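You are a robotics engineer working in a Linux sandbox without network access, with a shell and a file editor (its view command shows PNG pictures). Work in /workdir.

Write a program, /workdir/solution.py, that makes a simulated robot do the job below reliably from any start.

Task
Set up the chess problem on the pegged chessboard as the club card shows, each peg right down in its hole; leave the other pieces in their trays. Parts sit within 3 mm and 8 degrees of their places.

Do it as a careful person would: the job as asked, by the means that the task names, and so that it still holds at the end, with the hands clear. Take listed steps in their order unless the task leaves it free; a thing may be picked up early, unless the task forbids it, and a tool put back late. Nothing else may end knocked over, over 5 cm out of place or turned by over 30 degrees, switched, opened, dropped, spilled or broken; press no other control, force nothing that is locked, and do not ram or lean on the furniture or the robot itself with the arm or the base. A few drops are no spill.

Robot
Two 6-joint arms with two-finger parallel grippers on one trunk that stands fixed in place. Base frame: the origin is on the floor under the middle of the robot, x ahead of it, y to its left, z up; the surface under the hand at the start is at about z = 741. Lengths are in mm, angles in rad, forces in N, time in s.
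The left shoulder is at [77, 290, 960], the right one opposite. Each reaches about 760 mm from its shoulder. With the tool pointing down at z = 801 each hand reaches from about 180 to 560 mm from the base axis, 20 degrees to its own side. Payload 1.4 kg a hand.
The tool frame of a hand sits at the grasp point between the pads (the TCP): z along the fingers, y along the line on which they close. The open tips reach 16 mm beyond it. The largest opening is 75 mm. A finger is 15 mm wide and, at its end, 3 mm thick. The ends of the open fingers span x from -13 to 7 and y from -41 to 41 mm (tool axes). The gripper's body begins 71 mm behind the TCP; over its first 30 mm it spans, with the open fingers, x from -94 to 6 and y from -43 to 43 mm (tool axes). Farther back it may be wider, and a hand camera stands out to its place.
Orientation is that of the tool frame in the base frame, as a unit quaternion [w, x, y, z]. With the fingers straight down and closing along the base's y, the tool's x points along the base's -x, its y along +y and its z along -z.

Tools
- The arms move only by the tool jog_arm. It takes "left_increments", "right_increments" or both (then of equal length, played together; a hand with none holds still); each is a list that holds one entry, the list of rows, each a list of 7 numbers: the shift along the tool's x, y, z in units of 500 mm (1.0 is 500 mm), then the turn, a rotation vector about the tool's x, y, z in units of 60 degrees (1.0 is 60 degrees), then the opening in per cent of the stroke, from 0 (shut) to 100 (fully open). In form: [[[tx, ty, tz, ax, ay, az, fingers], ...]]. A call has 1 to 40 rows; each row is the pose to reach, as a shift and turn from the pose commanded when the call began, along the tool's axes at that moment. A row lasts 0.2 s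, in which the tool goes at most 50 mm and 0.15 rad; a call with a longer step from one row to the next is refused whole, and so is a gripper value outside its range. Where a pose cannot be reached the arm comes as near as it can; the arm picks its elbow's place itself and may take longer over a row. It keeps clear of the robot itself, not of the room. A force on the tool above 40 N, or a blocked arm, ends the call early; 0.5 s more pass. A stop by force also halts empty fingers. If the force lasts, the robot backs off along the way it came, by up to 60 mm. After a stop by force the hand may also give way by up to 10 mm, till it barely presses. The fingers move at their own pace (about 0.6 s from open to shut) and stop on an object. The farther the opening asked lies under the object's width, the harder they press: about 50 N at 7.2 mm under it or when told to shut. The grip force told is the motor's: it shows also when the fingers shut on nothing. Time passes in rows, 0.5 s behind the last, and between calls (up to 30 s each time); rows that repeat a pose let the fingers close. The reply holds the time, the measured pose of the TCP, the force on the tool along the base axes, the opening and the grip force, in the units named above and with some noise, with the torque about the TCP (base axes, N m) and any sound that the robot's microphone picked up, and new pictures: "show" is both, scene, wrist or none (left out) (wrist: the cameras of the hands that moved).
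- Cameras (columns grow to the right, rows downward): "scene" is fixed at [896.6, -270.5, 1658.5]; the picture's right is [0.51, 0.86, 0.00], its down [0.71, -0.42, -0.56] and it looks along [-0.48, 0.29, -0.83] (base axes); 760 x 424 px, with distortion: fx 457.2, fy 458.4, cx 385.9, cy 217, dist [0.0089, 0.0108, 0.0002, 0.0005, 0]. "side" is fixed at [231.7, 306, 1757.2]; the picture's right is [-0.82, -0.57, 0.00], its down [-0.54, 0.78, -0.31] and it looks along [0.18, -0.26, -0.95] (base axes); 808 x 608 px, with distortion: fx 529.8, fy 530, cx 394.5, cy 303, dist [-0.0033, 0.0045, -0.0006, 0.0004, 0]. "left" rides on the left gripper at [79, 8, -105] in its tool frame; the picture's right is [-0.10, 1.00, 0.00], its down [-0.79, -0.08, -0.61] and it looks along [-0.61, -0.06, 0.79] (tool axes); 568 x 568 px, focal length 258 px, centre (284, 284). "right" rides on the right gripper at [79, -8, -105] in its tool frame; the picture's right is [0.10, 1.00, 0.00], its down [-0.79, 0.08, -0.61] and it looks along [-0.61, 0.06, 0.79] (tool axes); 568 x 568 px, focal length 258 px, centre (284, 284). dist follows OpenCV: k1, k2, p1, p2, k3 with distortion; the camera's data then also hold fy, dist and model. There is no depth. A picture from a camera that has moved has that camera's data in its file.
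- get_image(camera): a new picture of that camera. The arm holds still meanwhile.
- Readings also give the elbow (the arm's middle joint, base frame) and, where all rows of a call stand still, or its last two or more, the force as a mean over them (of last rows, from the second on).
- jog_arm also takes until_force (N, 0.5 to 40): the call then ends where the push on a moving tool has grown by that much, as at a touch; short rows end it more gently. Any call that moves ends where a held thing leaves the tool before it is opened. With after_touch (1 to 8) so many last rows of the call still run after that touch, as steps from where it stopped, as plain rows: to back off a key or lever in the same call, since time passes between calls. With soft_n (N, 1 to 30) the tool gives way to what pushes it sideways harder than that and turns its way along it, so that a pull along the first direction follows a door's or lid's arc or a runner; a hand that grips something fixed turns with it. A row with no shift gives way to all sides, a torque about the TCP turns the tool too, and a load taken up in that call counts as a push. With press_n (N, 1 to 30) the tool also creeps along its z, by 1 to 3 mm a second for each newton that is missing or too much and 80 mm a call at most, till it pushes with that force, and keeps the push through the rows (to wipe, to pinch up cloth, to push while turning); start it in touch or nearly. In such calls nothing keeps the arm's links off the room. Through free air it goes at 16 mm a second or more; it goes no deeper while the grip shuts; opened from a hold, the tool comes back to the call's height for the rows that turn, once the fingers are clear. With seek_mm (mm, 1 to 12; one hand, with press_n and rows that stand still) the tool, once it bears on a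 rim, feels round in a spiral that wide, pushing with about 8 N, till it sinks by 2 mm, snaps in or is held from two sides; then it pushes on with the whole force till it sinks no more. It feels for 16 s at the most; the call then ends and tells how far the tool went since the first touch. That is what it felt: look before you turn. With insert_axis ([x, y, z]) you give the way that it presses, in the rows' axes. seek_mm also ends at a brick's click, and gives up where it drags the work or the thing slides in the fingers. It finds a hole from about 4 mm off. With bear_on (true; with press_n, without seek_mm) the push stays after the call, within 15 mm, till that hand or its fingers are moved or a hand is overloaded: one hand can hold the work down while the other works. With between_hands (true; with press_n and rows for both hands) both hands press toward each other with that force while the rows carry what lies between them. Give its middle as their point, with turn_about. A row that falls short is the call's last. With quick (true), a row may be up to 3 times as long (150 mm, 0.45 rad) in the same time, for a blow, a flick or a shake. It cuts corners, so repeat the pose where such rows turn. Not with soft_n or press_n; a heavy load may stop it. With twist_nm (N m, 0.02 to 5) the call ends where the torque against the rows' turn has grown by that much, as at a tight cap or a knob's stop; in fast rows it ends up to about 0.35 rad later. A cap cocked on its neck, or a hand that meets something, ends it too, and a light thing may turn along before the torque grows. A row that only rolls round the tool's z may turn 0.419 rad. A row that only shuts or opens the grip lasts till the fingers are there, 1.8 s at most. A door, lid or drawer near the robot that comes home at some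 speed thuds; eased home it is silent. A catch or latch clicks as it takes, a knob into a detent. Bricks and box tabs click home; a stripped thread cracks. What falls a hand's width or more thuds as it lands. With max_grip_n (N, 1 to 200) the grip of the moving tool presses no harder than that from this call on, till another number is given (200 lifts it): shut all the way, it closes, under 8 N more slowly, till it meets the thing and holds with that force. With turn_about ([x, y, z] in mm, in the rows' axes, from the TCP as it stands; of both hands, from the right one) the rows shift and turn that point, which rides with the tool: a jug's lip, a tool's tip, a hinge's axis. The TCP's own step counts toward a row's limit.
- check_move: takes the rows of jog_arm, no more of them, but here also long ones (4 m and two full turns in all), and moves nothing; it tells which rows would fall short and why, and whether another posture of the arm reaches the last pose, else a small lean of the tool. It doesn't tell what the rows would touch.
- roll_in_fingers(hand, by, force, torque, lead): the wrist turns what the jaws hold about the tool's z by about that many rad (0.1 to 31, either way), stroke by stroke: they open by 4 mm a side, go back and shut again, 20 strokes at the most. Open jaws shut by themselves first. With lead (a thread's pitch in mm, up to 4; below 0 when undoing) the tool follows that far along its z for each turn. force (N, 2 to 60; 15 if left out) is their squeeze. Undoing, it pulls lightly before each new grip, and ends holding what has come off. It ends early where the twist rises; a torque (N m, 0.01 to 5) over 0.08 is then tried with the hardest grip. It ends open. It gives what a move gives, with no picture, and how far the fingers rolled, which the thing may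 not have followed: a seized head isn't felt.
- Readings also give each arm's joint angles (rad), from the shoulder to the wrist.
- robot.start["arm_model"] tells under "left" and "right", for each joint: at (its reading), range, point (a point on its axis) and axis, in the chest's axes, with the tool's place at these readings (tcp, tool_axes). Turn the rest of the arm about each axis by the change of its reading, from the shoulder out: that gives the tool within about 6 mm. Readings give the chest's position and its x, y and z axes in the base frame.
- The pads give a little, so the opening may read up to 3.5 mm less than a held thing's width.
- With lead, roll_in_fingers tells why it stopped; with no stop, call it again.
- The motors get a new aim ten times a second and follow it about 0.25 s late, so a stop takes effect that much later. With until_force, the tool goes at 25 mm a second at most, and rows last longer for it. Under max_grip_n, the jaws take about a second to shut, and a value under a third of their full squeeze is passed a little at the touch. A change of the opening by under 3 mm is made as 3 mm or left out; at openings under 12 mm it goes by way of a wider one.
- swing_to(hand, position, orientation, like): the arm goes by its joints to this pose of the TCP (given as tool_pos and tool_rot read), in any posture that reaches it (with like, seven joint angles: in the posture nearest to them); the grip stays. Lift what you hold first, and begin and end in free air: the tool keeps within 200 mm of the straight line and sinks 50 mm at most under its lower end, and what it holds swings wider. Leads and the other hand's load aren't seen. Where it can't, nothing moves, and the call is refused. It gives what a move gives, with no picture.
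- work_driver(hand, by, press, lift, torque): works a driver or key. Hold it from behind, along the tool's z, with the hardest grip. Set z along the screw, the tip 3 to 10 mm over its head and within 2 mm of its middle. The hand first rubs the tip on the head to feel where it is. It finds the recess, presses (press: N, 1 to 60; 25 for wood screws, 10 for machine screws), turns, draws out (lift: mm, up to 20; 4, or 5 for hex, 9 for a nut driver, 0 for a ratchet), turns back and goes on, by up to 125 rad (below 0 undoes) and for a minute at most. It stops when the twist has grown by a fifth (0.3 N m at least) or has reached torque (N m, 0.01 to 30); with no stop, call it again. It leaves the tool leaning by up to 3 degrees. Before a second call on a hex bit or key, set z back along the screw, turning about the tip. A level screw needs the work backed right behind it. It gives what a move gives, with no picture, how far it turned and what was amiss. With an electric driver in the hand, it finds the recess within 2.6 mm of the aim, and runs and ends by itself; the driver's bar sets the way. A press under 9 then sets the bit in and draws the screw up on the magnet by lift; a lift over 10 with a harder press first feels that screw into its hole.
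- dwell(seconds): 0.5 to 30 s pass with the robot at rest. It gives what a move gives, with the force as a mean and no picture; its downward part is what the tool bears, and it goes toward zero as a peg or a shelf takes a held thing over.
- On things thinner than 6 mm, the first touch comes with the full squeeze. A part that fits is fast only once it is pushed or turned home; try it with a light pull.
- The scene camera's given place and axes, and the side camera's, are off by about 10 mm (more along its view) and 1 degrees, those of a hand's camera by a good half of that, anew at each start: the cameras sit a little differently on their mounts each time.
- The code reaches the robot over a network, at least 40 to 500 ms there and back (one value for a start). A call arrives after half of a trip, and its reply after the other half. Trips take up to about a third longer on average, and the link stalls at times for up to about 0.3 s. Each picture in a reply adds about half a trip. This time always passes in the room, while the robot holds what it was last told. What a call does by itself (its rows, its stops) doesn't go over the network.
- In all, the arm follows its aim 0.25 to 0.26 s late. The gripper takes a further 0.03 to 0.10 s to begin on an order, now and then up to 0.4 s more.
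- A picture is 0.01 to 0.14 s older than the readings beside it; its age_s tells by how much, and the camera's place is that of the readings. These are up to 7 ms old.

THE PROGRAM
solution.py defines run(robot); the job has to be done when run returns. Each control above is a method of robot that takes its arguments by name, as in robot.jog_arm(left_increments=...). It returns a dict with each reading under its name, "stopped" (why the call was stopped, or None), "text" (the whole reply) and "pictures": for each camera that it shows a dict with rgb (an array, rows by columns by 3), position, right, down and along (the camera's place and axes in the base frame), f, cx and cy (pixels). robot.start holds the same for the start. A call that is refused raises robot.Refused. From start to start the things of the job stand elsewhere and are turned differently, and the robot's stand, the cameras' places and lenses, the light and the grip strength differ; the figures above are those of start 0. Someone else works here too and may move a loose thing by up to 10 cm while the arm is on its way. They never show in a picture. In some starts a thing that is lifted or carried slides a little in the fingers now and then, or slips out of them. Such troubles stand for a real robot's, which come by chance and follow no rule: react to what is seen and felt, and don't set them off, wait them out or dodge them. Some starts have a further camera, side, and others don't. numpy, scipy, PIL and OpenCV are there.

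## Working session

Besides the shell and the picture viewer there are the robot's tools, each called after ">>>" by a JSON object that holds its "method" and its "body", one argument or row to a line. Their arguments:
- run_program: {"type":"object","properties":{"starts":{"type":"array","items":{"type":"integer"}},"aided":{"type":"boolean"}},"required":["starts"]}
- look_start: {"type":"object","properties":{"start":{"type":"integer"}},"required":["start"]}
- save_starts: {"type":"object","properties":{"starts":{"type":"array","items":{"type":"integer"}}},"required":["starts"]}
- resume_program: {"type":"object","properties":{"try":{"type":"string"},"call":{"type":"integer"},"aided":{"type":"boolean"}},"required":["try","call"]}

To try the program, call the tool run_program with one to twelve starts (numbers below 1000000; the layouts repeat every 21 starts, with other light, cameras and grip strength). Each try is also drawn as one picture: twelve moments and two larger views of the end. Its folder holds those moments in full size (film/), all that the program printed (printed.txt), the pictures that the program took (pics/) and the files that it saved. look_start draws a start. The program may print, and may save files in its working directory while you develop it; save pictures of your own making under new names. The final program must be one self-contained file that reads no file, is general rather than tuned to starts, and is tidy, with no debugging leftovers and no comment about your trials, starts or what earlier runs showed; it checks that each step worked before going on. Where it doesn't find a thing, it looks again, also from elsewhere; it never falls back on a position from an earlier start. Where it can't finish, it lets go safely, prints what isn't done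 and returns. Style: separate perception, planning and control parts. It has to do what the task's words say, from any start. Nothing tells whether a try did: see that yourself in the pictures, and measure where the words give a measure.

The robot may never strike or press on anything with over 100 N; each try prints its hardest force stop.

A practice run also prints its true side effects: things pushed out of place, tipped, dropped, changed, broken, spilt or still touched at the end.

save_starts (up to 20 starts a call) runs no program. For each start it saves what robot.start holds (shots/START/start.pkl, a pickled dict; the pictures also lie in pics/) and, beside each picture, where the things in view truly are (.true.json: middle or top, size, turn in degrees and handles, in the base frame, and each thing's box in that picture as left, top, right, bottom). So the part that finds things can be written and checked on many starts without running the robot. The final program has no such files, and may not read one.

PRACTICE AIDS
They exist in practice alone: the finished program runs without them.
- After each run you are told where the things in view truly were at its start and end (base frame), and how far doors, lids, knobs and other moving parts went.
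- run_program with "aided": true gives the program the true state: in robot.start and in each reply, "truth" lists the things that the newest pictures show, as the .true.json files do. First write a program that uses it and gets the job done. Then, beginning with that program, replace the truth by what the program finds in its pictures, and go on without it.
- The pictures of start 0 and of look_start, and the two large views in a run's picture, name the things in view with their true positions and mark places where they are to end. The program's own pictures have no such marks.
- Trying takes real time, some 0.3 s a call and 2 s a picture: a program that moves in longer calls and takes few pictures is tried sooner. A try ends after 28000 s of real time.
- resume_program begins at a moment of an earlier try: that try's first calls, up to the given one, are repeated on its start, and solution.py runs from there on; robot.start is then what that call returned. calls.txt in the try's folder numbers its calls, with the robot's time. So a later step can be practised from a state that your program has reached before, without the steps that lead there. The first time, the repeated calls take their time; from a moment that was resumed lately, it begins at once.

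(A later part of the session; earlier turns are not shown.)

```bash
cd /workdir && cat src/a_geometry.py src/b_things.py src/c_camera.py
```

```text
"""Sets up the chess problem of the club card on the pegged chessboard."""

import itertools
from dataclasses import dataclass, field, replace
from functools import cached_property, partial

import cv2
import numpy as np
from scipy import ndimage
from scipy.linalg import cho_factor, cho_solve
from scipy.spatial import ConvexHull
from scipy.spatial.distance import cdist
from scipy.spatial.transform import Rotation

# ======================================================================================
# Geometry. Poses are 4 x 4 matrices in the base frame; lengths in mm, angles in rad.
# ======================================================================================

DEG = np.pi / 180
EX, EY, UP = np.eye(3)
DICE = np.vstack([np.eye(3), -np.eye(3)])


def unit(v):
    v = np.asarray(v, float)
    return v / np.maximum(np.linalg.norm(v, axis=-1, keepdims=True), 1e-9)


def norm(v):
    return np.sqrt(np.einsum("...i,...i", v, v))


def level(v):
    """The horizontal part of a vector."""
    return np.asarray(v, float) * [1, 1, 0]


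def angle_between(a, b):
    return np.arccos(np.clip(np.sum(unit(a) * unit(b), axis=-1), -1, 1))


def rotation(vector):
    """The rotation matrices of rotation vectors."""
    vector = np.array(vector, float)
    if vector.ndim == 1:
        return cv2.Rodrigues(vector)[0]
    return Rotation.from_rotvec(vector.reshape(-1, 3)).as_matrix().reshape(vector.shape + (3,))


def about(axis, angle):
    return rotation(np.asarray(angle, float)[..., None] * axis)


def turn_of(matrix):
    """The rotation vector of a rotation matrix or pose."""
    return Rotation.from_matrix(np.array(matrix[..., :3, :3])).as_rotvec()


def aligning(a, b):
    """The least rotation that turns the direction a into the direction b."""
    return rotation(unit(np.cross(a, b)) * angle_between(a, b))


def pose(axes=np.eye(3), origin=(0, 0, 0)):
    axes, origin = np.asarray(axes), np.asarray(origin)
    result = np.zeros(np.broadcast_shapes(axes.shape[:-2], origin.shape[:-1]) + (4, 4))
    result[..., :3, :3], result[..., :3, 3], result[..., 3, 3] = axes, origin, 1
    return result


def inverse(frame):
    axes = np.swapaxes(frame[..., :3, :3], -1, -2)
    return pose(axes, -(axes @ frame[..., :3, 3:])[..., 0])


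def shifted(frame, shift):
    return pose(frame[..., :3, :3], frame[..., :3, 3] + shift)


def out_of(frame, points):
    """Points given in a frame, as seen from the frame's parent."""
    return np.asarray(points, float) @ frame[:3, :3].T + frame[:3, 3]


def into(frame, points):
    """Points given in a frame's parent, as seen from the frame."""
    return (np.asarray(points, float) - frame[:3, 3]) @ frame[:3, :3]


def carried(frames, points):
    """Points that ride on each of some frames."""
    return points[:, :3] @ np.swapaxes(frames[..., :3, :3], -1, -2) + frames[..., None, :3, 3]


def twisted(frame, twist):
    """A frame shifted by twist[:3] and turned about its own origin by twist[3:]."""
    return pose(rotation(twist[..., 3:]) @ frame[..., :3, :3], frame[..., :3, 3] + twist[..., :3])


def twist_between(a, b):
    return np.r_[b[:3, 3] - a[:3, 3], turn_of(b[:3, :3] @ a[:3, :3].T)]


def bearing(v):
    return np.arctan2(v[..., 1], v[..., 0])


def lattice(xs, ys, zs=(0.0,)):
    """All points with the given coordinates, as a list."""
    return np.stack(np.meshgrid(xs, ys, zs, indexing="ij"), -1).reshape(-1, 3).astype(float)


BALL_CORNERS = unit(lattice(*[[-1, 0, 1]] * 3))

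# ======================================================================================
# The robot's build. The right arm is the mirror image of the left one.
# ======================================================================================

HANDS = ("left", "right")
OTHER = {"left": "right", "right": "left"}
SIDE = {"left": 1.0, "right": -1.0}
JOINT_RANGE = np.array([[-2.583, 3.019], [-1.536, 2.059], [0.035, 3.054],
                        [-1.536, 1.536], [0.035, 3.107], [-2.059, 2.059]])
JOINT_OFFSETS = np.array([[60, 300, 960], [20, 0, 0], [0, 0, 264],
                          [-60, 0, 245], [0, 0, 74], [0, 0, 0]], float)
JOINT_AXES = np.array([-UP, EY, EY, EY, -EX, EY])
WRIST_TO_TCP = np.array([44.0, 0.0, 166.3])
TOOL_AXES_AT_ZERO = np.array([EX, UP, -EY]).T
UPPER_ARM, FOREARM, WRIST_LINK = norm(JOINT_OFFSETS[2:5])
STRAIGHT_ELBOW = np.arctan2(60, 245)
FULL_OPENING, FINGERTIP = 75.0, 16.0


def mirrored(hand, frame):
    flip = np.diag([1, SIDE[hand], 1, 1])
    return flip @ frame @ flip


def shoulder(hand):
    return JOINT_OFFSETS[0] * [1, SIDE[hand], 1]


def arm_chain(hand, joints):
    """For joint angles: the joints' places, their axes and the tool's pose."""
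    axes, place, places, directions = np.eye(3), np.zeros(joints.shape[:-1] + (3,)), [], []
    for k in range(6):
        place = place + axes @ JOINT_OFFSETS[k]
        axes = axes @ about(JOINT_AXES[k], joints[..., k])
        places.append(place)
        directions.append(axes @ JOINT_AXES[k])
    axes = axes @ TOOL_AXES_AT_ZERO
    flip = np.array([1, SIDE[hand], 1])
    return (np.stack(places, -2) * flip, np.stack(directions, -2) * flip * SIDE[hand],
            mirrored(hand, pose(axes, place + axes @ WRIST_TO_TCP)))


def tool_at(hand, joints):
    return arm_chain(hand, joints)[2]


def joints_for(hand, tool):
    """The joint angles for tool poses, and the arm's slack there: about how many mm the
    tool stays inside the limits of joints and reach (negative if it is beyond them)."""
    tool = mirrored(hand, tool)
    wrist = tool[..., :3, 3] - tool[..., :3, :3] @ WRIST_TO_TCP - JOINT_OFFSETS[0]
    swing = -bearing(wrist)
    axes = about(UP, swing) @ tool[..., :3, :3] @ TOOL_AXES_AT_ZERO.T
    pitch = np.arctan2(-axes[..., 0, 1], -axes[..., 2, 1]) % (2 * np.pi)
    bend = np.arccos(np.clip(axes[..., 1, 1], -1, 1))
    roll = np.arctan2(-axes[..., 1, 0], axes[..., 1, 2])
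    out = norm(wrist[..., :2]) - JOINT_OFFSETS[1, 0] - WRIST_LINK * np.sin(pitch)
    rise = wrist[..., 2] - WRIST_LINK * np.cos(pitch)
    span = np.hypot(out, rise)
    fold = np.arccos(np.clip((span**2 - UPPER_ARM**2 - FOREARM**2) / (2 * UPPER_ARM * FOREARM), -1, 1))
    lift = np.arctan2(out, rise) - np.arctan2(FOREARM * np.sin(fold), UPPER_ARM + FOREARM * np.cos(fold))
    elbow = fold + STRAIGHT_ELBOW
    joints = np.stack([swing, lift, elbow, pitch - lift - elbow, bend, roll], -1)
    room = np.minimum(joints - JOINT_RANGE[:, 0], JOINT_RANGE[:, 1] - joints).min(-1)
    return joints, np.minimum(200 * room, UPPER_ARM + FOREARM - span)


def facing(heading, tilt=0.0):
    """Tool axes with the camera looking toward a heading and the fingers pointing down, then
    tilted so that they point ahead, which lowers the camera."""
    return about(UP, heading) @ np.diag([-1.0, 1.0, -1.0]) @ about(EY, -np.asarray(tilt))
# The open left gripper's outline as its camera sees it (tool frame), how each corner follows
# the opening, and the corners at which a sharp edge to the next one begins.
GRIPPER_CORNERS = np.array([
    [6.3, -62.33, -65.41], [6.3, -62.2, -52.7], [6.3, -44.74, -10.89], [6.3, -40.05, 16.0],
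    [6.3, -37.38, 16.0], [-4.89, -37.38, 16.0], [-17.58, -37.55, 2.76], [-55.01, -40.2, -37.84],
    [-1.38, -15.13, -68.75], [-1.19, -3.19, -68.86], [6.3, 2.5, -74.58], [6.3, 2.44, -68.06],
    [6.3, 6.12, -62.39], [6.3, 25.05, -62.42], [-44.89, 39.36, -27.56], [-17.58, 37.55, 2.76],
    [-4.89, 37.38, 16.0], [6.3, 37.38, 16.0], [6.3, 40.05, 16.0], [6.3, 44.74, -10.89],
    [6.3, 60.4, -48.82], [6.3, 60.54, -53.16], [6.3, 60.57, -68.12]])
GRIPPER_TRAVEL = np.array([-0.5] * 8 + [0.0] * 2 + [0.5] * 13)
GRIPPER_EDGES = np.array([0, 1, 2, 3, 4, 5, 6, 8, 10, 12, 14, 15, 16, 17, 18, 19, 21])


def gripper_outline(hand, opening):
    return (GRIPPER_CORNERS + np.outer(GRIPPER_TRAVEL * (opening - FULL_OPENING), EY)) * [1, SIDE[hand], 1]


# ======================================================================================
# The things of the job. The frames of board and trays lie on the table, under their middles.
# ======================================================================================

TABLE = 741.0  # All heights count from the table; what it differs from this goes into the arms' errors.
SQUARE, BOARD_HALF, BOARD_TOP = 30.0, 140.0, 22.0
TRAY_HALF = np.array([130.0, 155.0])
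TRAY_FLOOR, RIM_TOP, RIM_WIDTH = 5.0, 9.0, 4.0
RACK_MIDDLE, RACK_HALF, RACK_TOP = np.array([0.0, -30.0]), np.array([90.0, 65.0]), 17.0
RACK_HOLES = lattice([-60, 0, 60], [-65, 5], [RACK_TOP])
HOLE_RADIUS, PEG_LENGTH = 3.2, 10.0
COLOURS = ("white", "black")
SQUARES = [file + rank for file in "abcdefgh" for rank in "12345678"]


def box(middle, half, top):
    """The low and high corner of a box that stands on the table."""
    return np.r_[np.subtract(middle, half), 0.0], np.r_[np.add(middle, half), top]


BOARD_BOX = box([0, 0], BOARD_HALF, BOARD_TOP)
TRAY_BOXES = [box([0, 0], TRAY_HALF, TRAY_FLOOR), box(RACK_MIDDLE, RACK_HALF, RACK_TOP)] + [
    box(way * (TRAY_HALF - RIM_WIDTH / 2), np.where(way, RIM_WIDTH / 2, TRAY_HALF), RIM_TOP)
    for way in np.array([[1, 0], [-1, 0], [0, 1], [0, -1]])]


def ball_profile(middle, radius, start):
    angles = np.linspace(np.arcsin((start - middle) / radius), 1.4, 9)
    return list(zip(middle + radius * np.sin(angles), radius * np.cos(angles)))


class Shape:
    """A kind of piece. Its frame sits at the peg's tip, with z up its axis. It is turned to a
    profile of (height, radius); slabs of (half thickness, [(height, x)]) are added to that."""

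    FOOT = [(0, 1.4), (3, 2.9), (10, 2.9), (10.01, 9.5), (14, 9.5)]

    def __init__(self, kind, profile, slabs=()):
        self.kind, self.profile, self.round = kind, np.array(self.FOOT + profile, float), not slabs
        edges = np.diff(self.profile, axis=0)
        hollow = 1 + np.flatnonzero(edges[:-1, 0] * edges[1:, 1] > edges[:-1, 1] * edges[1:, 0])
        circle = about(UP, np.arange(28) * np.pi / 14)[:, :, 0] * 1.004
        self.parts = [np.vstack([radius * circle + height * UP for height, radius in self.profile[first:last + 1]])
                      for first, last in zip(np.r_[0, hollow], np.r_[hollow, len(edges)])]
        self.parts += [np.array([[x, y, height] for height, x in outline for y in (-half, half)], float)
                       for half, outline in slabs]
        self.corners = np.vstack(self.parts)
        self.firsts = np.cumsum([0] + [len(part) for part in self.parts])
        self.length = self.corners[:, 2].max()

    @cached_property
    def _faces(self):
        return [np.unique(ConvexHull(part).equations.round(4), axis=0) for part in self.parts]

    def contains(self, points):
        return np.any([(points @ faces[:, :3].T + faces[:, 3]).max(-1) < 0 for faces in self._faces], axis=0)

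    @cached_property
    def filling(self):
        """Points a millimetre apart all through the piece."""
        points = lattice(np.arange(-11, 12), np.arange(-10, 11), np.arange(0.5, self.length))
        return points[self.contains(points)]

    @cached_property
    def balls(self):
        """Balls along the axis that hold the piece."""
        heights = np.linspace(3, self.length - 3, int(self.length / 6))
        return np.array([[0, 0, height, 1 + norm(self.filling[np.abs(self.filling[:, 2] - height) < 3, :2]).max()]
                         for height in heights])

    @cached_property
    def resting_tilt(self):
        """How far the axis is from the vertical when the piece lies on its flank."""
        head = self.corners[self.corners[:, 2] > 25]
        return np.pi / 2 + np.arctan((9.5 - head[:, 1]) / (head[:, 2] - 14)).min()

    def width_at(self, height):
        """The width that pads meet round a height."""
        return 2 * norm(self.filling[np.abs(self.filling[:, 2] - height) < 6, :2]).max()

    @cached_property
    def _distances(self):
        outside = np.ones((31, 31, int(self.length) + 8), bool)
        outside[tuple((self.filling + [15, 15, 3.5]).round().astype(int).T)] = False
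        return np.where(outside, ndimage.distance_transform_edt(outside) - 0.4,
                        0.6 - ndimage.distance_transform_edt(~outside))

    def gap(self, points):
        """How far points lie outside the piece; below zero inside it."""
        cells = points + [15, 15, 3.5]
        inner = np.clip(cells, 0, np.array(self._distances.shape) - 1)
        gap = norm(cells - inner)
        near = gap < 20
        gap[near] += ndimage.map_coordinates(self._distances, inner[near].T, order=1)
        gap[~near] += 4
        return gap


SHAPES = {shape.kind: shape for shape in (
    Shape("king", [(16, 7.4), (40, 4.6), (42, 7.5), (44, 4.8), (55, 7.3), (57, 3), (57.2, 1.8), (62, 1.8),
                   (62.1, 3.4), (65.5, 3.4), (65.6, 1.8), (69, 1.8)]),
    Shape("queen", [(16, 7.3), (39, 4.1), (40.7, 7.2), (42.7, 4.2), (54.8, 8.1), (55.7, 3)]
          + ball_profile(57.8, 2.4, 56.3)),
    Shape("bishop", [(16, 7.0), (33, 3.8), (34.7, 6.8), (36.5, 3.8), (39, 5.5), (41.5, 6.0), (45, 4.8)]
          + ball_profile(51.2, 2.0, 49.9)),
    Shape("rook", [(16, 7.4), (34, 5.8), (35.5, 8.1), (42.5, 8.1), (45.8, 7.7)]),
    Shape("pawn", [(16, 6.5), (25.3, 3.6), (26.8, 5.8)] + ball_profile(33.4, 6.0, 28.3)),
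    Shape("knight", [(16, 7.6), (19.3, 7.0)],
          [(4.0, [(19.3, 5.2), (48.8, 1.0), (48.8, 0), (41, -6), (31, -8), (19.3, -6.4)]),
           (3.4, [(45, 2.2), (36, 9.8), (33, 8.6), (32.3, 5.5), (38, 1)])]))}
# ======================================================================================
# Perception: pictures, and where the hand cameras truly are.
# ======================================================================================

def sample(image, pixels):
    """The image's values at pixel positions, interpolated."""
    flat = np.asarray(pixels, np.float32).reshape(-1, 2)
    width = min(max(len(flat), 1), 4096)
    padded = np.concatenate([flat, np.zeros((width - len(flat) % width, 2), np.float32)])
    values = cv2.remap(image, padded.reshape(-1, width, 2), None, cv2.INTER_LINEAR)
    return values.reshape((-1,) + image.shape[2:])[:len(flat)].reshape(pixels.shape[:-1] + image.shape[2:])


def find_steps(image, pixels, normals, reach):
    """How far along each normal, within reach pixels, the image rises most (or, if it has
    colours, changes most), and by how much."""
    along = np.arange(-np.ceil(reach) - 1.5, np.ceil(reach) + 1.6, 0.5)
    profile = sample(image, pixels[:, None] + along[:, None] * normals[:, None])
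    rise, along = profile[:, 4:] - profile[:, :-4], along[2:-2]
    rise = norm(rise) if rise.ndim == 3 else rise
    best = 1 + np.argmax((rise * (1 - 0.4 * (along / along[-1])**2))[:, 1:-1], axis=1)
    before, peak, after = (rise[np.arange(len(best)), best + k] for k in (-1, 0, 1))
    fraction = 0.5 * (before - after) / np.minimum(before - 2 * peak + after, -1e-6)
    return along[best] + 0.5 * np.clip(fraction, -1, 1), np.maximum(peak, 0)


def line_points(starts, ends, spacing):
    """Points spread over line segments, the direction at each, and its segment's number."""
    counts = np.maximum(1, np.round(norm(ends - starts) / spacing)).astype(int)
    which = np.repeat(np.arange(len(counts)), counts)
    share = (np.arange(len(which)) - (np.cumsum(counts) - counts)[which] + 0.5) / counts[which]
    return starts[which] + share[:, None] * (ends - starts)[which], unit(ends - starts)[which], which


class View:
    """One picture of a hand camera, with the best estimate of the tool's pose at that moment."""

    def __init__(self, picture, hand, reading, opening, tool, mount):
        self.rgb = np.asarray(picture["rgb"], np.uint8)
        self.focal = float(picture["f"])
        self.centre = np.array([picture["cx"], picture["cy"]], float) - 0.5
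        self.hand, self.reading, self.opening = hand, reading, opening
        self.tool, self.mount = tool, mount
        self.located, self.evidence = False, None

    @property
    def camera(self):
        return self.tool @ self.mount

    @property
    def eye(self):
        return self.camera[:3, 3]

    @cached_property
    def colour(self):
        return self.rgb.astype(np.float32)

    @cached_property
    def grey(self):
        return np.ascontiguousarray(self.colour[..., 1])

    @cached_property
    def unmasked(self):
        """Nonzero where neither the picture's border nor the camera's own gripper is."""
        outline = self.project(out_of(self.tool, gripper_outline(self.hand, self.opening)))
        height, width = self.rgb.shape[:2]
        corners = [[width / 2 + SIDE[self.hand] * width * k, height + 150] for k in (0.5, -0.5)]
        mask = np.ones((height, width), np.uint8)
        cv2.fillPoly(mask, [np.round(np.vstack([outline, corners])).astype(np.int32)], 0)
        mask[:2] = mask[-2:] = mask[:, :2] = mask[:, -2:] = 0
        return cv2.erode(mask, cv2.getStructuringElement(cv2.MORPH_ELLIPSE, (7, 7)))

    def block(self, balls):
        """Masks what lies behind some balls."""
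        depths = into(self.camera, balls[:, :3])[:, 2]
        balls = balls[depths > balls[:, 3] + 5]
        for rim in self.project(balls[:, None, :3] + balls[:, None, 3:] * BALL_CORNERS):
            cv2.fillConvexPoly(self.unmasked, cv2.convexHull(np.round(rim).astype(np.int32)), 0)

    def project(self, points):
        local = into(self.camera, points)
        return np.clip(self.centre + self.focal * local[..., :2] / np.maximum(local[..., 2:], 1e-3), -3e3, 3e3)

    def rays(self, pixels):
        flat = (pixels - self.centre) / self.focal
        return unit(np.concatenate([flat, np.ones_like(flat[..., :1])], -1) @ self.camera[:3, :3].T)

    def shows(self, points):
        return sample(self.unmasked, self.project(points)) > 0

    def edge_geometry(self, points, tangents):
        """For points on edges: their pixels, the normals in the picture (to the left of the
        tangents), and how many pixels along its normal each point goes per mm of its shift."""
        pixels = self.project(points)
        normals = unit(self.project(points + 0.1 * tangents) - pixels)[:, ::-1] * [1, -1]
        return pixels, normals, self.sensitivity(points, normals)

    def sensitivity(self, points, normals):
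        camera = self.camera
        local = into(camera, points)
        depth = np.maximum(local[:, 2:], 1.0)
        slope = np.c_[normals, -np.sum(normals * local[:, :2], 1, keepdims=True) / depth]
        return (slope * self.focal / depth) @ camera[:3, :3].T

    def from_above(self, image, xs, ys, height):
        """The image laid onto a level plane (rows along x, columns along y), and where it holds."""
        pixels = self.project(lattice(xs, ys, [height])).reshape(len(xs), len(ys), 2)
        return sample(image, pixels), sample(self.unmasked, pixels) > 0


def twist_rows(points, sensitivity, pivot):
    """Pixels per unit of a twist of the points about a pivot."""
    return np.c_[sensitivity, np.cross(points - pivot, sensitivity)]


def measure_mount(views):
    """The camera's pose in the tool frame, from the outline of its own open gripper. The
    mean of several pictures keeps that outline sharp and smears the background."""
    first = views[0]
    mean = np.mean([np.minimum(view.colour.mean(2), 130) for view in views], 0).astype(np.float32)
    outline = gripper_outline(first.hand, first.opening)
    points, tangents, _ = line_points(outline[GRIPPER_EDGES], outline[GRIPPER_EDGES + 1], 2.0)
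    tangents = tangents * SIDE[first.hand]
    probe = View({"rgb": first.rgb, "f": first.focal, "cx": first.centre[0] + 0.5, "cy": first.centre[1] + 0.5},
                 first.hand, None, first.opening, np.eye(4), first.mount)
    for blur, step, count in ((4.0, 2.5, 11), (1.5, 1.0, 3)):
        smooth = cv2.GaussianBlur(np.log(mean + 10), (0, 0), blur)
        shifts = lattice(*[np.arange(-count, count + 1) * step] * 3)
        normals = probe.edge_geometry(points, tangents)[1][::2] * blur
        pixels = probe.project(points[None, ::2] - shifts[:, None])
        contrast = np.clip(sample(smooth, pixels + normals) - sample(smooth, pixels - normals), -0.1, 0.3)
        probe.mount = shifted(probe.mount, shifts[contrast.mean(1).argmax()])
    stiffness = np.array([1e-3] * 3 + [(0.7 * DEG)**-2] * 3)
    for reach in (6, 4, 3, 2, 2, 2):
        pixels, normals, sensitivity = probe.edge_geometry(points, tangents)
        miss, rise = find_steps(mean, pixels, normals, reach)
        rows = -twist_rows(points, sensitivity, probe.eye)
        weight = np.clip(rise / 15, 0, 1) / (1 + (5 * miss / reach)**2) / 0.5**2
        pull = stiffness * twist_between(probe.mount, first.mount)
        probe.mount = twisted(probe.mount, np.linalg.solve(
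            rows.T @ (rows * weight[:, None]) + np.diag(stiffness), rows.T @ (weight * miss) + pull))
    return probe.mount if np.mean((np.abs(miss) < 1) & (rise > 3)) > 0.7 else None


class ArmErrors:
    """How a tool truly lies beside its reading: a Gaussian process over the arm's postures,
    which learns from every picture that shows the board or a tray."""

    SMOOTH = np.array([6.0] * 3 + [1.2 * DEG] * 3)**2
    LOCAL = np.array([1.0] * 3 + [0.2 * DEG] * 3)**2
    PLAY = np.array([0.5] * 3 + [0.1 * DEG] * 3)**2
    JOINT_OFFSET = 2.5 * DEG
    MEMORY = 110

    def __init__(self, hand):
        self.hand, self.readings, self.errors, self.noises = hand, [], [], []
        self.known = self.factor = self.weights = None

    def _describe(self, readings):
        readings = readings.reshape(-1, 4, 4)
        places, axes, _ = arm_chain(self.hand, joints_for(self.hand, readings)[0])
        effects = np.concatenate([np.cross(axes, readings[:, None, :3, 3] - places), axes], -1)
        where = np.c_[readings[:, :3, 3] / 450, readings[:, :3, 2] / 1.8, readings[:, :3, 0] / 3.5]
        return where, effects.transpose(0, 2, 1).reshape(-1, 6) * self.JOINT_OFFSET

    def _covariance(self, a, b):
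        apart = np.sum((a[0][:, None] - b[0][None])**2, -1)
        return (a[1] @ b[1].T + np.kron(np.exp(-apart / 2), np.diag(self.SMOOTH))
                + np.kron(np.exp(-8 * apart), np.diag(self.LOCAL)))

    def learn(self, reading, tool, noise):
        if len(self.readings) == self.MEMORY:
            apart = norm(self.known[0][:, None] - self.known[0][None]) + 1e3 * np.tri(self.MEMORY)
            for record in (self.readings, self.errors, self.noises):
                del record[apart.min(1).argmin()]
        self.readings.append(reading)
        self.errors.append(twist_between(reading, tool))
        self.noises.append(noise + np.diag(self.PLAY))
        self.known = self._describe(np.array(self.readings))
        covariance = self._covariance(self.known, self.known)
        for k, block in enumerate(self.noises):
            covariance[6 * k:6 * k + 6, 6 * k:6 * k + 6] += block
        self.factor = cho_factor(covariance)
        self.weights = cho_solve(self.factor, np.ravel(self.errors))

    def error(self, readings):
        if not self.readings:
            return np.zeros(readings.shape[:-2] + (6,))
        where, effects = self._describe(readings)
        apart = np.sum((where[:, None] - self.known[0][None])**2, -1)
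        weights = self.weights.reshape(-1, 6)
        error = ((effects @ (self.known[1].T @ self.weights)).reshape(-1, 6)
                 + np.exp(-apart / 2) @ weights * self.SMOOTH + np.exp(-8 * apart) @ weights * self.LOCAL
                 + np.exp(-20 * apart[:, -1:]) * weights[-1] * self.PLAY)
        return error.reshape(readings.shape[:-2] + (6,))

    def doubt(self, reading):
        here = self._describe(reading)
        covariance = self._covariance(here, here) + np.diag(self.PLAY)
        if self.readings:
            shared = self._covariance(here, self.known)
            covariance -= shared @ cho_solve(self.factor, shared.T)
        return covariance

    def true_pose(self, reading):
        return twisted(reading, self.error(reading))

    def reading_for(self, tool):
        reading = tool
        for _ in range(3):
            reading = twisted(tool, -self.error(reading))
        return reading


@dataclass
class Sighting:
    """Known points measured in a picture: each is seen on the line through `pixels` that
    lies across `normals`."""
    points: np.ndarray
    pixels: np.ndarray
    normals: np.ndarray
    weights: np.ndarray

    @classmethod
    def of_points(cls, points, pixels, accuracy):
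        return cls(np.repeat(points, 2, 0).reshape(-1, 3), np.repeat(pixels, 2, 0).reshape(-1, 2),
                   np.tile(np.eye(2), (len(points), 1)), np.full(2 * len(points), accuracy**-2.0))

    def __add__(self, other):
        return Sighting(*(np.concatenate(pair) for pair in zip(vars(self).values(), vars(other).values())))

    def misses(self, view):
        return np.sum((self.pixels - view.project(self.points)) * self.normals, 1)

    def agreeing(self, view):
        return np.exp(-self.misses(view)**2) * (self.weights > 0)


def adjust_view(view, sighting, expected, doubt, tolerance):
    """Moves the view's tool pose to where the sighting and the expected pose agree best.
    Returns what the sighting alone tells: an information matrix and its pull on the pose."""
    stiffness = np.linalg.inv(doubt)
    for slack in (4, 2, 1, 1):
        miss = sighting.misses(view)
        rows = -twist_rows(sighting.points, view.sensitivity(sighting.points, sighting.normals), view.tool[:3, 3])
        weight = sighting.weights / (1 + (miss / (slack * tolerance))**2)**2
        information, pull = rows.T @ (rows * weight[:, None]), rows.T @ (weight * miss)
        step = np.linalg.solve(information + stiffness, pull + stiffness @ twist_between(view.tool, expected))
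        view.tool = twisted(view.tool, step)
    return information, pull - information @ step
```

```bash
cd /workdir && cat src/g_scene.py src/h_clearance.py src/i_paths.py
```

```text
# ======================================================================================
# Perception: all that is known of the table.
# ======================================================================================

class Eye:
    """A hand's camera: turns its pictures into views and learns where the hand truly is."""

    def __init__(self, hand, picture, reading):
        self.hand, self.errors = hand, ArmErrors(hand)
        self.mount = self.given_mount = inverse(reading) @ self._given_pose(picture)

    @staticmethod
    def _given_pose(picture):
        axes = np.array([picture[name] for name in ("right", "down", "along")]).T
        return pose(rotation(turn_of(axes)), picture["position"])

    def view(self, picture, opening):
        reading = self._given_pose(picture) @ inverse(self.given_mount)
        return View(picture, self.hand, reading, opening, self.errors.true_pose(reading), self.mount)

    def locate(self, view, landmarks):
        """Corrects the view's pose by landmarks and learns from it; tells if that worked."""
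        found = register(view, landmarks, self.errors.doubt(view.reading))
        view.located = found is not None
        if view.located:
            self.errors.learn(view.reading, *found)
        return view.located

    def locate_afresh(self, view, board):
        """The same by a search for the board, however far off the view's pose is."""
        seen = Board.search(view)
        if seen is not None:
            view.tool = board.frame @ inverse(seen) @ view.tool
        return seen is not None and self.locate(view, [board])


class Scene:
    def __init__(self):
        self.board, self.trays, self.pieces = None, [], []
        self.problem = {}  # For each square of the card, its piece's colour and kind.
        self.lost = []  # Pieces that are no longer where they were last seen.
        self.failed_poses = []  # Tool poses at which something went wrong.

    def marks(self):
        """Points of board and trays by which a camera finds its place."""
        corners = lattice(*[np.arange(-3, 4) * SQUARE] * 2, [BOARD_TOP])
        rim = rectangle(0, TRAY_HALF, RIM_TOP)
        on_tray = np.vstack([RACK_HOLES, RACK_HOLES, line_points(rim, np.roll(rim, 1, 0), 60.0)[0]])
        return np.vstack([out_of(self.board.frame, corners)] + [out_of(tray.frame, on_tray) for tray in self.trays])

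    def landmarks_near(self, point):
        """The two nearest of board and trays."""
        landmarks = self.trays + [self.board] * (self.board is not None)
        return sorted(landmarks, key=lambda landmark: norm(level(landmark.frame[:3, 3] - point)))[:2]

    def solids(self):
        """The frames of board and trays, each with the boxes that it is made of."""
        boards = [(self.board.frame, [BOARD_BOX])] if self.board else []
        return boards + [(tray.frame, TRAY_BOXES) for tray in self.trays]

    def ground_gap(self, points):
        """How far points lie from the table, the board and the trays; below zero inside them."""
        gap = points[..., 2] - TABLE
        for frame, boxes in self.solids():
            local = into(frame, points)
            near = (np.abs(local[..., 0]) < 190) & (np.abs(local[..., 1]) < 205) & (local[..., 2] < 100)
            (x, y, z), least = local[near].T.copy(), gap[near]
            for low, high in boxes if len(least) else ():
                beyond = np.array([np.maximum(low[0] - x, x - high[0]), np.maximum(low[1] - y, y - high[1]), z - high[2]])
                least = np.minimum(least, np.sqrt(np.sum(np.maximum(beyond, 0)**2, 0)) + np.minimum(beyond.max(0), 0))
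            gap[near] = least
        return gap

    def hides(self, eye, points):
        """Which points lie behind or in the board or a tray."""
        hidden = np.zeros(len(points), bool)
        for frame, boxes in self.solids():
            local = into(frame, points)
            if len(points) and np.abs(local[0]).max() < 230:
                low, high = np.swapaxes(boxes, 0, 1)[:, :, None]
                hidden |= behind_box(into(frame, eye), local, low + 0.4, high - 0.4).any(0)
        return hidden

    def is_seated(self, piece):
        return any(piece.sits_in(self.board.hole(square)) for square in SQUARES)

    def lose(self, piece):
        if piece in self.pieces:
            self.pieces.remove(piece)
        self.lost.append(piece)

    def sighted(self, views, piece, height=PEG_LENGTH):
        """A resting piece as the views show it, and the share of its outline that lies on edges."""
        return Tracker(self, views, piece).follow(piece, piece.at(height), np.eye(3), Tracker.AT_REST)

    def lose_vanished(self, views, spot):
        """Gives up the loose pieces round a spot whose places the views show empty; tells if any."""
        vanished = []
        for piece in self.pieces:
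            if norm(piece.middle - spot) < 190 and not self.is_seated(piece):
                votes = []
                for view in views:
                    core = piece.at(np.linspace(14, piece.shape.length - 8, 10))
                    core = core[view.shows(core) & ~self.hides(view.eye, core - 2 * UP)]
                    votes.extend(sample(evidence_in(view, self)[piece.colour], view.project(core)))
                if len(votes) > 6 and np.mean(votes) < -0.45 and self.sighted(views, piece)[1] < 0.42:
                    vanished.append(piece)
        for piece in vanished:
            self.lose(piece)
        return bool(vanished)

    def refit(self, views, piece):
        """Measures a piece anew, or gives it up if it isn't there."""
        study = Study(self, views, piece.colour, [other for other in self.pieces if other is not piece])
        seen = replace(piece)
        if study.fit(seen, study.COARSE + study.FINE[2:]) > study.GOOD_FIT and study.can_be(seen):
            piece.frame = seen.frame
        else:
            self.lose(piece)

    def search(self, views, spots, afresh=False):
        """Searches some spots of the table for the lost pieces or, afresh, for any."""
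        for colour in COLOURS:
            shapes = [shape for shape in SHAPES.values()
                      if afresh or any(piece.name == (colour, shape.kind) for piece in self.lost)]
            for piece in Study(self, views, colour, self.pieces).search(spots, shapes) if shapes else ():
                former = [lost for lost in self.lost if lost.name == piece.name]
                if former:
                    self.lost.remove(min(former, key=lambda lost: norm(lost.middle - piece.middle)))
                if former or afresh:
                    self.pieces.append(piece)
# ======================================================================================
# Planning: room for the hand. Bodies are lists of balls (x, y, z, radius).
# ======================================================================================

def finger_balls():
    """The wedge of the finger on the tool's +y side, with its pad at y = 0."""
    balls = [[x, y, FINGERTIP, 0] for x in (-4.9, 6.3) for y in (0, 2.7)]
    for z in (14.5, 11, 7, 2.8, -3, -10, -18, -27, -37, -48, -60):
        back = np.interp(z, [-57, -38, 2.8, 16], [-92, -55, -17.6, -4.9])
        radius = np.interp(z, [-55, -11, 16], [25, 7.3, 2.7]) / 2
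        first, last = back + 1.35 * radius, 6.3 - radius
        balls += [[x, radius, z, radius] for x in np.linspace(first, last, 2 + int((last - first) / (3 + radius)))]
    return np.array(balls)


FINGER = finger_balls()
PALM = np.vstack([np.c_[lattice([-78, -55, -32, -10], [-48, -24, 0, 24, 48], [-86]), np.full(20, 18)],
                  [[-44, 0, z, 38] for z in (-115, -140, -170)],
                  [[x, 7, -120, 12] for x in (10, 30, 50, 68)], [[86, 7, -114, 19]]])


def hand_balls(hand, *openings):
    finger = np.vstack([FINGER + [0, opening / 2, 0, 0] for opening in openings])
    return np.vstack([finger, finger * [1, -1, 1, 1], PALM * [1, SIDE[hand], 1, 1]])


def placed(frame, balls, margin=0.0):
    """Balls given in a frame, as seen from its parent and grown by a margin."""
    return np.c_[carried(frame, balls), balls[:, 3] + margin]


def link_middles(hand, tools):
    """The middles of balls of LINK_RADIUS along the arm, from its shoulder to its wrist."""
    places = arm_chain(hand, joints_for(hand, tools)[0])[0][..., 1:5, :]
    shares = np.arange(1, 5)[:, None, None] / 4
    middles = places[..., None, :-1, :] * (1 - shares) + places[..., None, 1:, :] * shares
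    return middles.reshape(tools.shape[:-2] + (-1, 3))


class Room:
    """The free space for one arm, as the scene and the other arm leave it."""

    LINK_RADIUS = 45.0
    BESIDE_TRAYS = 270.0

    def __init__(self, scene, eye, other_tool, ignore=()):
        self.scene, self.eye, self.hand = scene, eye, eye.hand
        self.pieces = [piece for piece in scene.pieces if piece not in ignore]
        links = link_middles(OTHER[self.hand], other_tool)
        self.other = np.vstack([placed(other_tool, hand_balls(OTHER[self.hand], FULL_OPENING)[::-3], 15),
                                np.c_[links, np.full(len(links), self.LINK_RADIUS)]])

    def joints(self, tools):
        """The joint angles and the arm's slack for true tool poses."""
        return joints_for(self.hand, self.eye.errors.reading_for(tools))

    def within_reach(self, tools):
        """The tool poses, drawn a little toward the shoulder where the arm would fall short."""
        inward = unit(level(shoulder(self.hand) - tools[..., :3, 3]))
        for _ in range(4):
            tools = shifted(tools, np.clip(4 - self.joints(tools)[1], 0, 8)[..., None] * inward)
        return tools

    def wall_gap(self, points):
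        """How far points stay from the card, the other arm and whatever stands beside the trays."""
        gap = np.full(points.shape[:-1], 1e3)
        if self.scene.board is not None:
            local = points - self.scene.board.frame[:3, 3]
            gap = np.maximum((165 - local[..., 0]) * 0.88 + local[..., 2] * 0.48, np.abs(local[..., 1]) - 290)
        if len(self.scene.trays) == 2:
            right, left = sorted(tray.frame[1, 3] for tray in self.scene.trays)
            gap = np.minimum(gap, self.BESIDE_TRAYS + np.minimum(points[..., 1] - right, left - points[..., 1]))
        near = points[..., 2] > (self.other[:, 2] - self.other[:, 3]).min() - 90
        gap[near] = np.minimum(gap[near], (cdist(self.other[:, :3], points[near]) - self.other[:, 3:]).min(0))
        return gap

    def piece_gap(self, points, radii):
        flat, radii = points.reshape(-1, 3), np.broadcast_to(radii, points.shape[:-1]).ravel()
        gap = np.full(len(flat), 1e3)
        for piece in self.pieces:
            near = np.flatnonzero(cdist([piece.middle], flat)[0] < radii + piece.shape.length / 2 + 35)
            gap[near] = np.minimum(gap[near], piece.gap(flat[near]))
        return gap.reshape(points.shape[:-1])

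    def gaps(self, tools, balls):
        """For tool poses: how far each ball on the tool stays from the ground, and from all else."""
        points, radii = carried(tools, balls), balls[:, 3]
        links = self.wall_gap(link_middles(self.hand, tools)[..., 1::3, :]).min(-1, keepdims=True)
        rest = np.minimum(self.piece_gap(points, radii), self.wall_gap(points)) - radii
        return self.scene.ground_gap(points) - radii, np.minimum(rest, links - self.LINK_RADIUS)

    def gap(self, tools, balls):
        return np.minimum(*self.gaps(tools, balls)).min(-1)

    def risk(self, tools, balls):
        """How tight it is for a body on the tool. The fingertips' place is known best, so they
        may come nearest to things."""
        ground, rest = self.gaps(tools, balls)
        doubt = np.minimum(np.hypot(balls[:, 0], balls[:, 2] - FINGERTIP) / 90, 1)
        return (0.7 * shortfall(ground, 4 * doubt, 1 + 13 * doubt).max(-1)
                + 1.5 * shortfall(rest, 2.5 + 3 * doubt, 8 + 10 * doubt).max(-1))

    def posture_risk(self, tools, lookout):
        """The risk of nearing the arm's limits, of a wrist that is turned far, of seeing few
        landmarks from a lookout's height above the pose, and of repeating what has failed."""
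        joints, slack = joints_for(self.hand, tools)
        near = slack > -60
        if near.any():
            slack[near] = self.joints(tools[near])[1]
        tilt = -np.arcsin(tools[:, 2, 0].clip(-1, 1))
        repeating = sum(np.exp(-np.sum(((tools - failed) / [0.5, 0.5, 0.5, 30])**2, axis=(1, 2)))
                        for failed in self.scene.failed_poses)
        return (shortfall(slack, 7, 40) + 0.03 * joints[:, 5]**2 + 0.15 * ((tilt - 12 * DEG) / (35 * DEG))**2
                + 0.6 * shortfall(self.marks_seen(shifted(tools, lookout * UP)), 0, 9) + 0.7 * repeating)

    def marks_seen(self, tools):
        """How many marks of the board and the trays the camera sees well from each tool pose."""
        cameras, marks = tools @ self.eye.mount, self.scene.marks()
        local = carried(inverse(cameras), marks)
        aside, down, ahead = np.abs(local[..., 0]), local[..., 1], local[..., 2]
        return np.sum((np.maximum(aside, -down) < 1.05 * ahead) & (down < np.maximum(aside - 0.3 * ahead, 0))
                      & (cameras[:, 2, 3:] - marks[:, 2] > 0.22 * norm(local)) & (ahead < 400), axis=1)


def shortfall(value, needed, wanted):
    """Zero from the wanted value on, one at the needed value, infinite below it."""
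    return np.where(value < needed, np.inf, np.clip((wanted - value) / (wanted - needed), 0, 1)**2)
# ======================================================================================
# Planning: ways and viewpoints.
# ======================================================================================

OVER_ANY_PIECE = 105.0  # The TCP's height at which the fingers clear even a piece not yet seen.


def straight(start, end, step, turn=0.12):
    """Poses along the straight way to the end, at most a step (mm) and a turn apart."""
    twist = twist_between(start, end)
    count = int(max(norm(twist[:3]) / step, norm(twist[3:]) / turn)) + 1
    return twisted(start, np.arange(1, count + 1)[:, None] / count * twist)


def plan_way(room, start, end, balls, margin):
    """True tool poses from start to end: by the joints, and only as high as it takes to clear
    everything by the margin. None if there is no such way."""
    first, last = (room.joints(tool)[0] for tool in (start, end))
    count = 2 + int(max(norm(end[:3, 3] - start[:3, 3]) / 12, np.abs(last - first).max() / 0.05))
    way = room.eye.errors.true_pose(tool_at(room.hand, np.linspace(first, last, count)))
    way[0], way[-1] = start, end
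    lifts, blocked = np.zeros(count), np.ones(count, bool)
    while blocked.any():
        if lifts.max() > 200:
            return None
        lacking = margin - room.gap(shifted(way, np.outer(lifts, UP))[blocked], balls)
        lifts[blocked] += np.where(lacking > 0, np.clip(lacking, 3, 20), 0)
        blocked[blocked] = lacking > 0
    apart = np.abs(np.subtract.outer(np.arange(count), np.arange(count)))
    way = shifted(way, np.outer((lifts - 5 * np.maximum(apart - 1, 0)).max(1), UP))
    way = room.within_reach(way)
    if room.joints(way[1:])[1].min() < 0 or room.gap(way, balls).min() < margin / 2:
        return None
    return np.concatenate([way, end[None]])


def parked(hand):
    return pose(facing(0.0), [290, 300 * SIDE[hand], TABLE + 200])


def overviews(hand):
    """Tool poses high over the table, from the hand's own side inward; then further ones."""
    return [mirrored(hand, pose(facing(heading * DEG, tilt * DEG), [x, y, TABLE + height]))
            for x, y, height, heading, tilt in (
                (420, 310, 280, 10, 18), (425, 200, 280, -8, 18), (430, 100, 265, -22, 22), (450, 0, 230, -40, 30),
                (500, 60, 180, -30, 25), (520, 180, 230, 0, 25), (480, 300, 250, -20, 22), (360, 180, 250, 0, 8))]


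def viewpoints(room, target, distance, margin, aside=0.0):
    """Reachable, free tool poses from which the camera sees a target clear of the fingers, by
    some angle aside from the picture's middle."""
    radial = bearing(target - shoulder(room.hand))
    heading, tilt, pitch = lattice(np.arange(-120, 121, 15), np.arange(-30, 56, 10), [8, 22]).T * DEG
    axes = facing(radial + heading, tilt)
    rays = facing(radial + heading, tilt + pitch) @ [0, np.sin(aside), np.cos(aside)]
    tools = pose(axes, target - distance * rays - axes @ room.eye.mount[:3, 3])
    tools = tools[room.joints(tools)[1] > 15]
    return tools[room.gap(tools, hand_balls(room.hand, FULL_OPENING)) > margin] if len(tools) else tools


def best_viewpoint(room, target, distance, heading, elevation, near):
    """Of the viewpoints, the one that looks most nearly along a heading and down by an elevation
    and is soon reached from the pose `near`; from farther off if need be."""
    for extra in (0, 30, 60, 100, 160):
        tools = viewpoints(room, target, distance + extra, 25.0)
        tools = tools[tools[:, 2, 3] > TABLE + OVER_ANY_PIECE]
        if len(tools):
            rays = target - (tools @ room.eye.mount)[:, :3, 3]
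            effort = np.abs(joints_for(room.hand, tools)[0] - joints_for(room.hand, near)[0]).max(1)
            return tools[np.argmin(angle_between(rays, facing(heading, np.pi / 2 - elevation)[:, 2]) + 0.08 * effort)]
    return None


def best_lookout(room, piece, other_eye, cover):
    """The viewpoint with the best sight of an upright piece past the other pieces and a cover of
    balls, across the sight line of another eye."""
    target, marks = piece.at(15.0), piece.at(np.array([8.0, 15.0, 22.0]))
    tools = np.concatenate([viewpoints(room, target, distance, 40.0, aside * DEG)
                            for distance in (190, 230, 280, 340, 420) for aside in (0, -25, 25)])
    if not len(tools):
        return None
    rays = (tools @ room.eye.mount)[:, :3, 3] - target
    lines = marks[:, None] + unit(rays)[:, None, None] * np.arange(10, 150, 5.0)[:, None]
    covered = (cdist(lines.reshape(-1, 3), cover[:, :3]) < cover[:, 3] + 2).any(1).reshape(lines.shape[:-1])
    hidden = (covered | (room.piece_gap(lines, 0.0) < 4)).any(-1).mean(-1)
    across = np.sin(angle_between(rays, other_eye - target))
    return tools[np.argmin(2 * hidden + 2 * (1 - across) + norm(rays) / 250 + 4 * (unit(rays)[:, 2] - 0.52)**2
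                           + shortfall(room.marks_seen(tools), 0, 15))]
```

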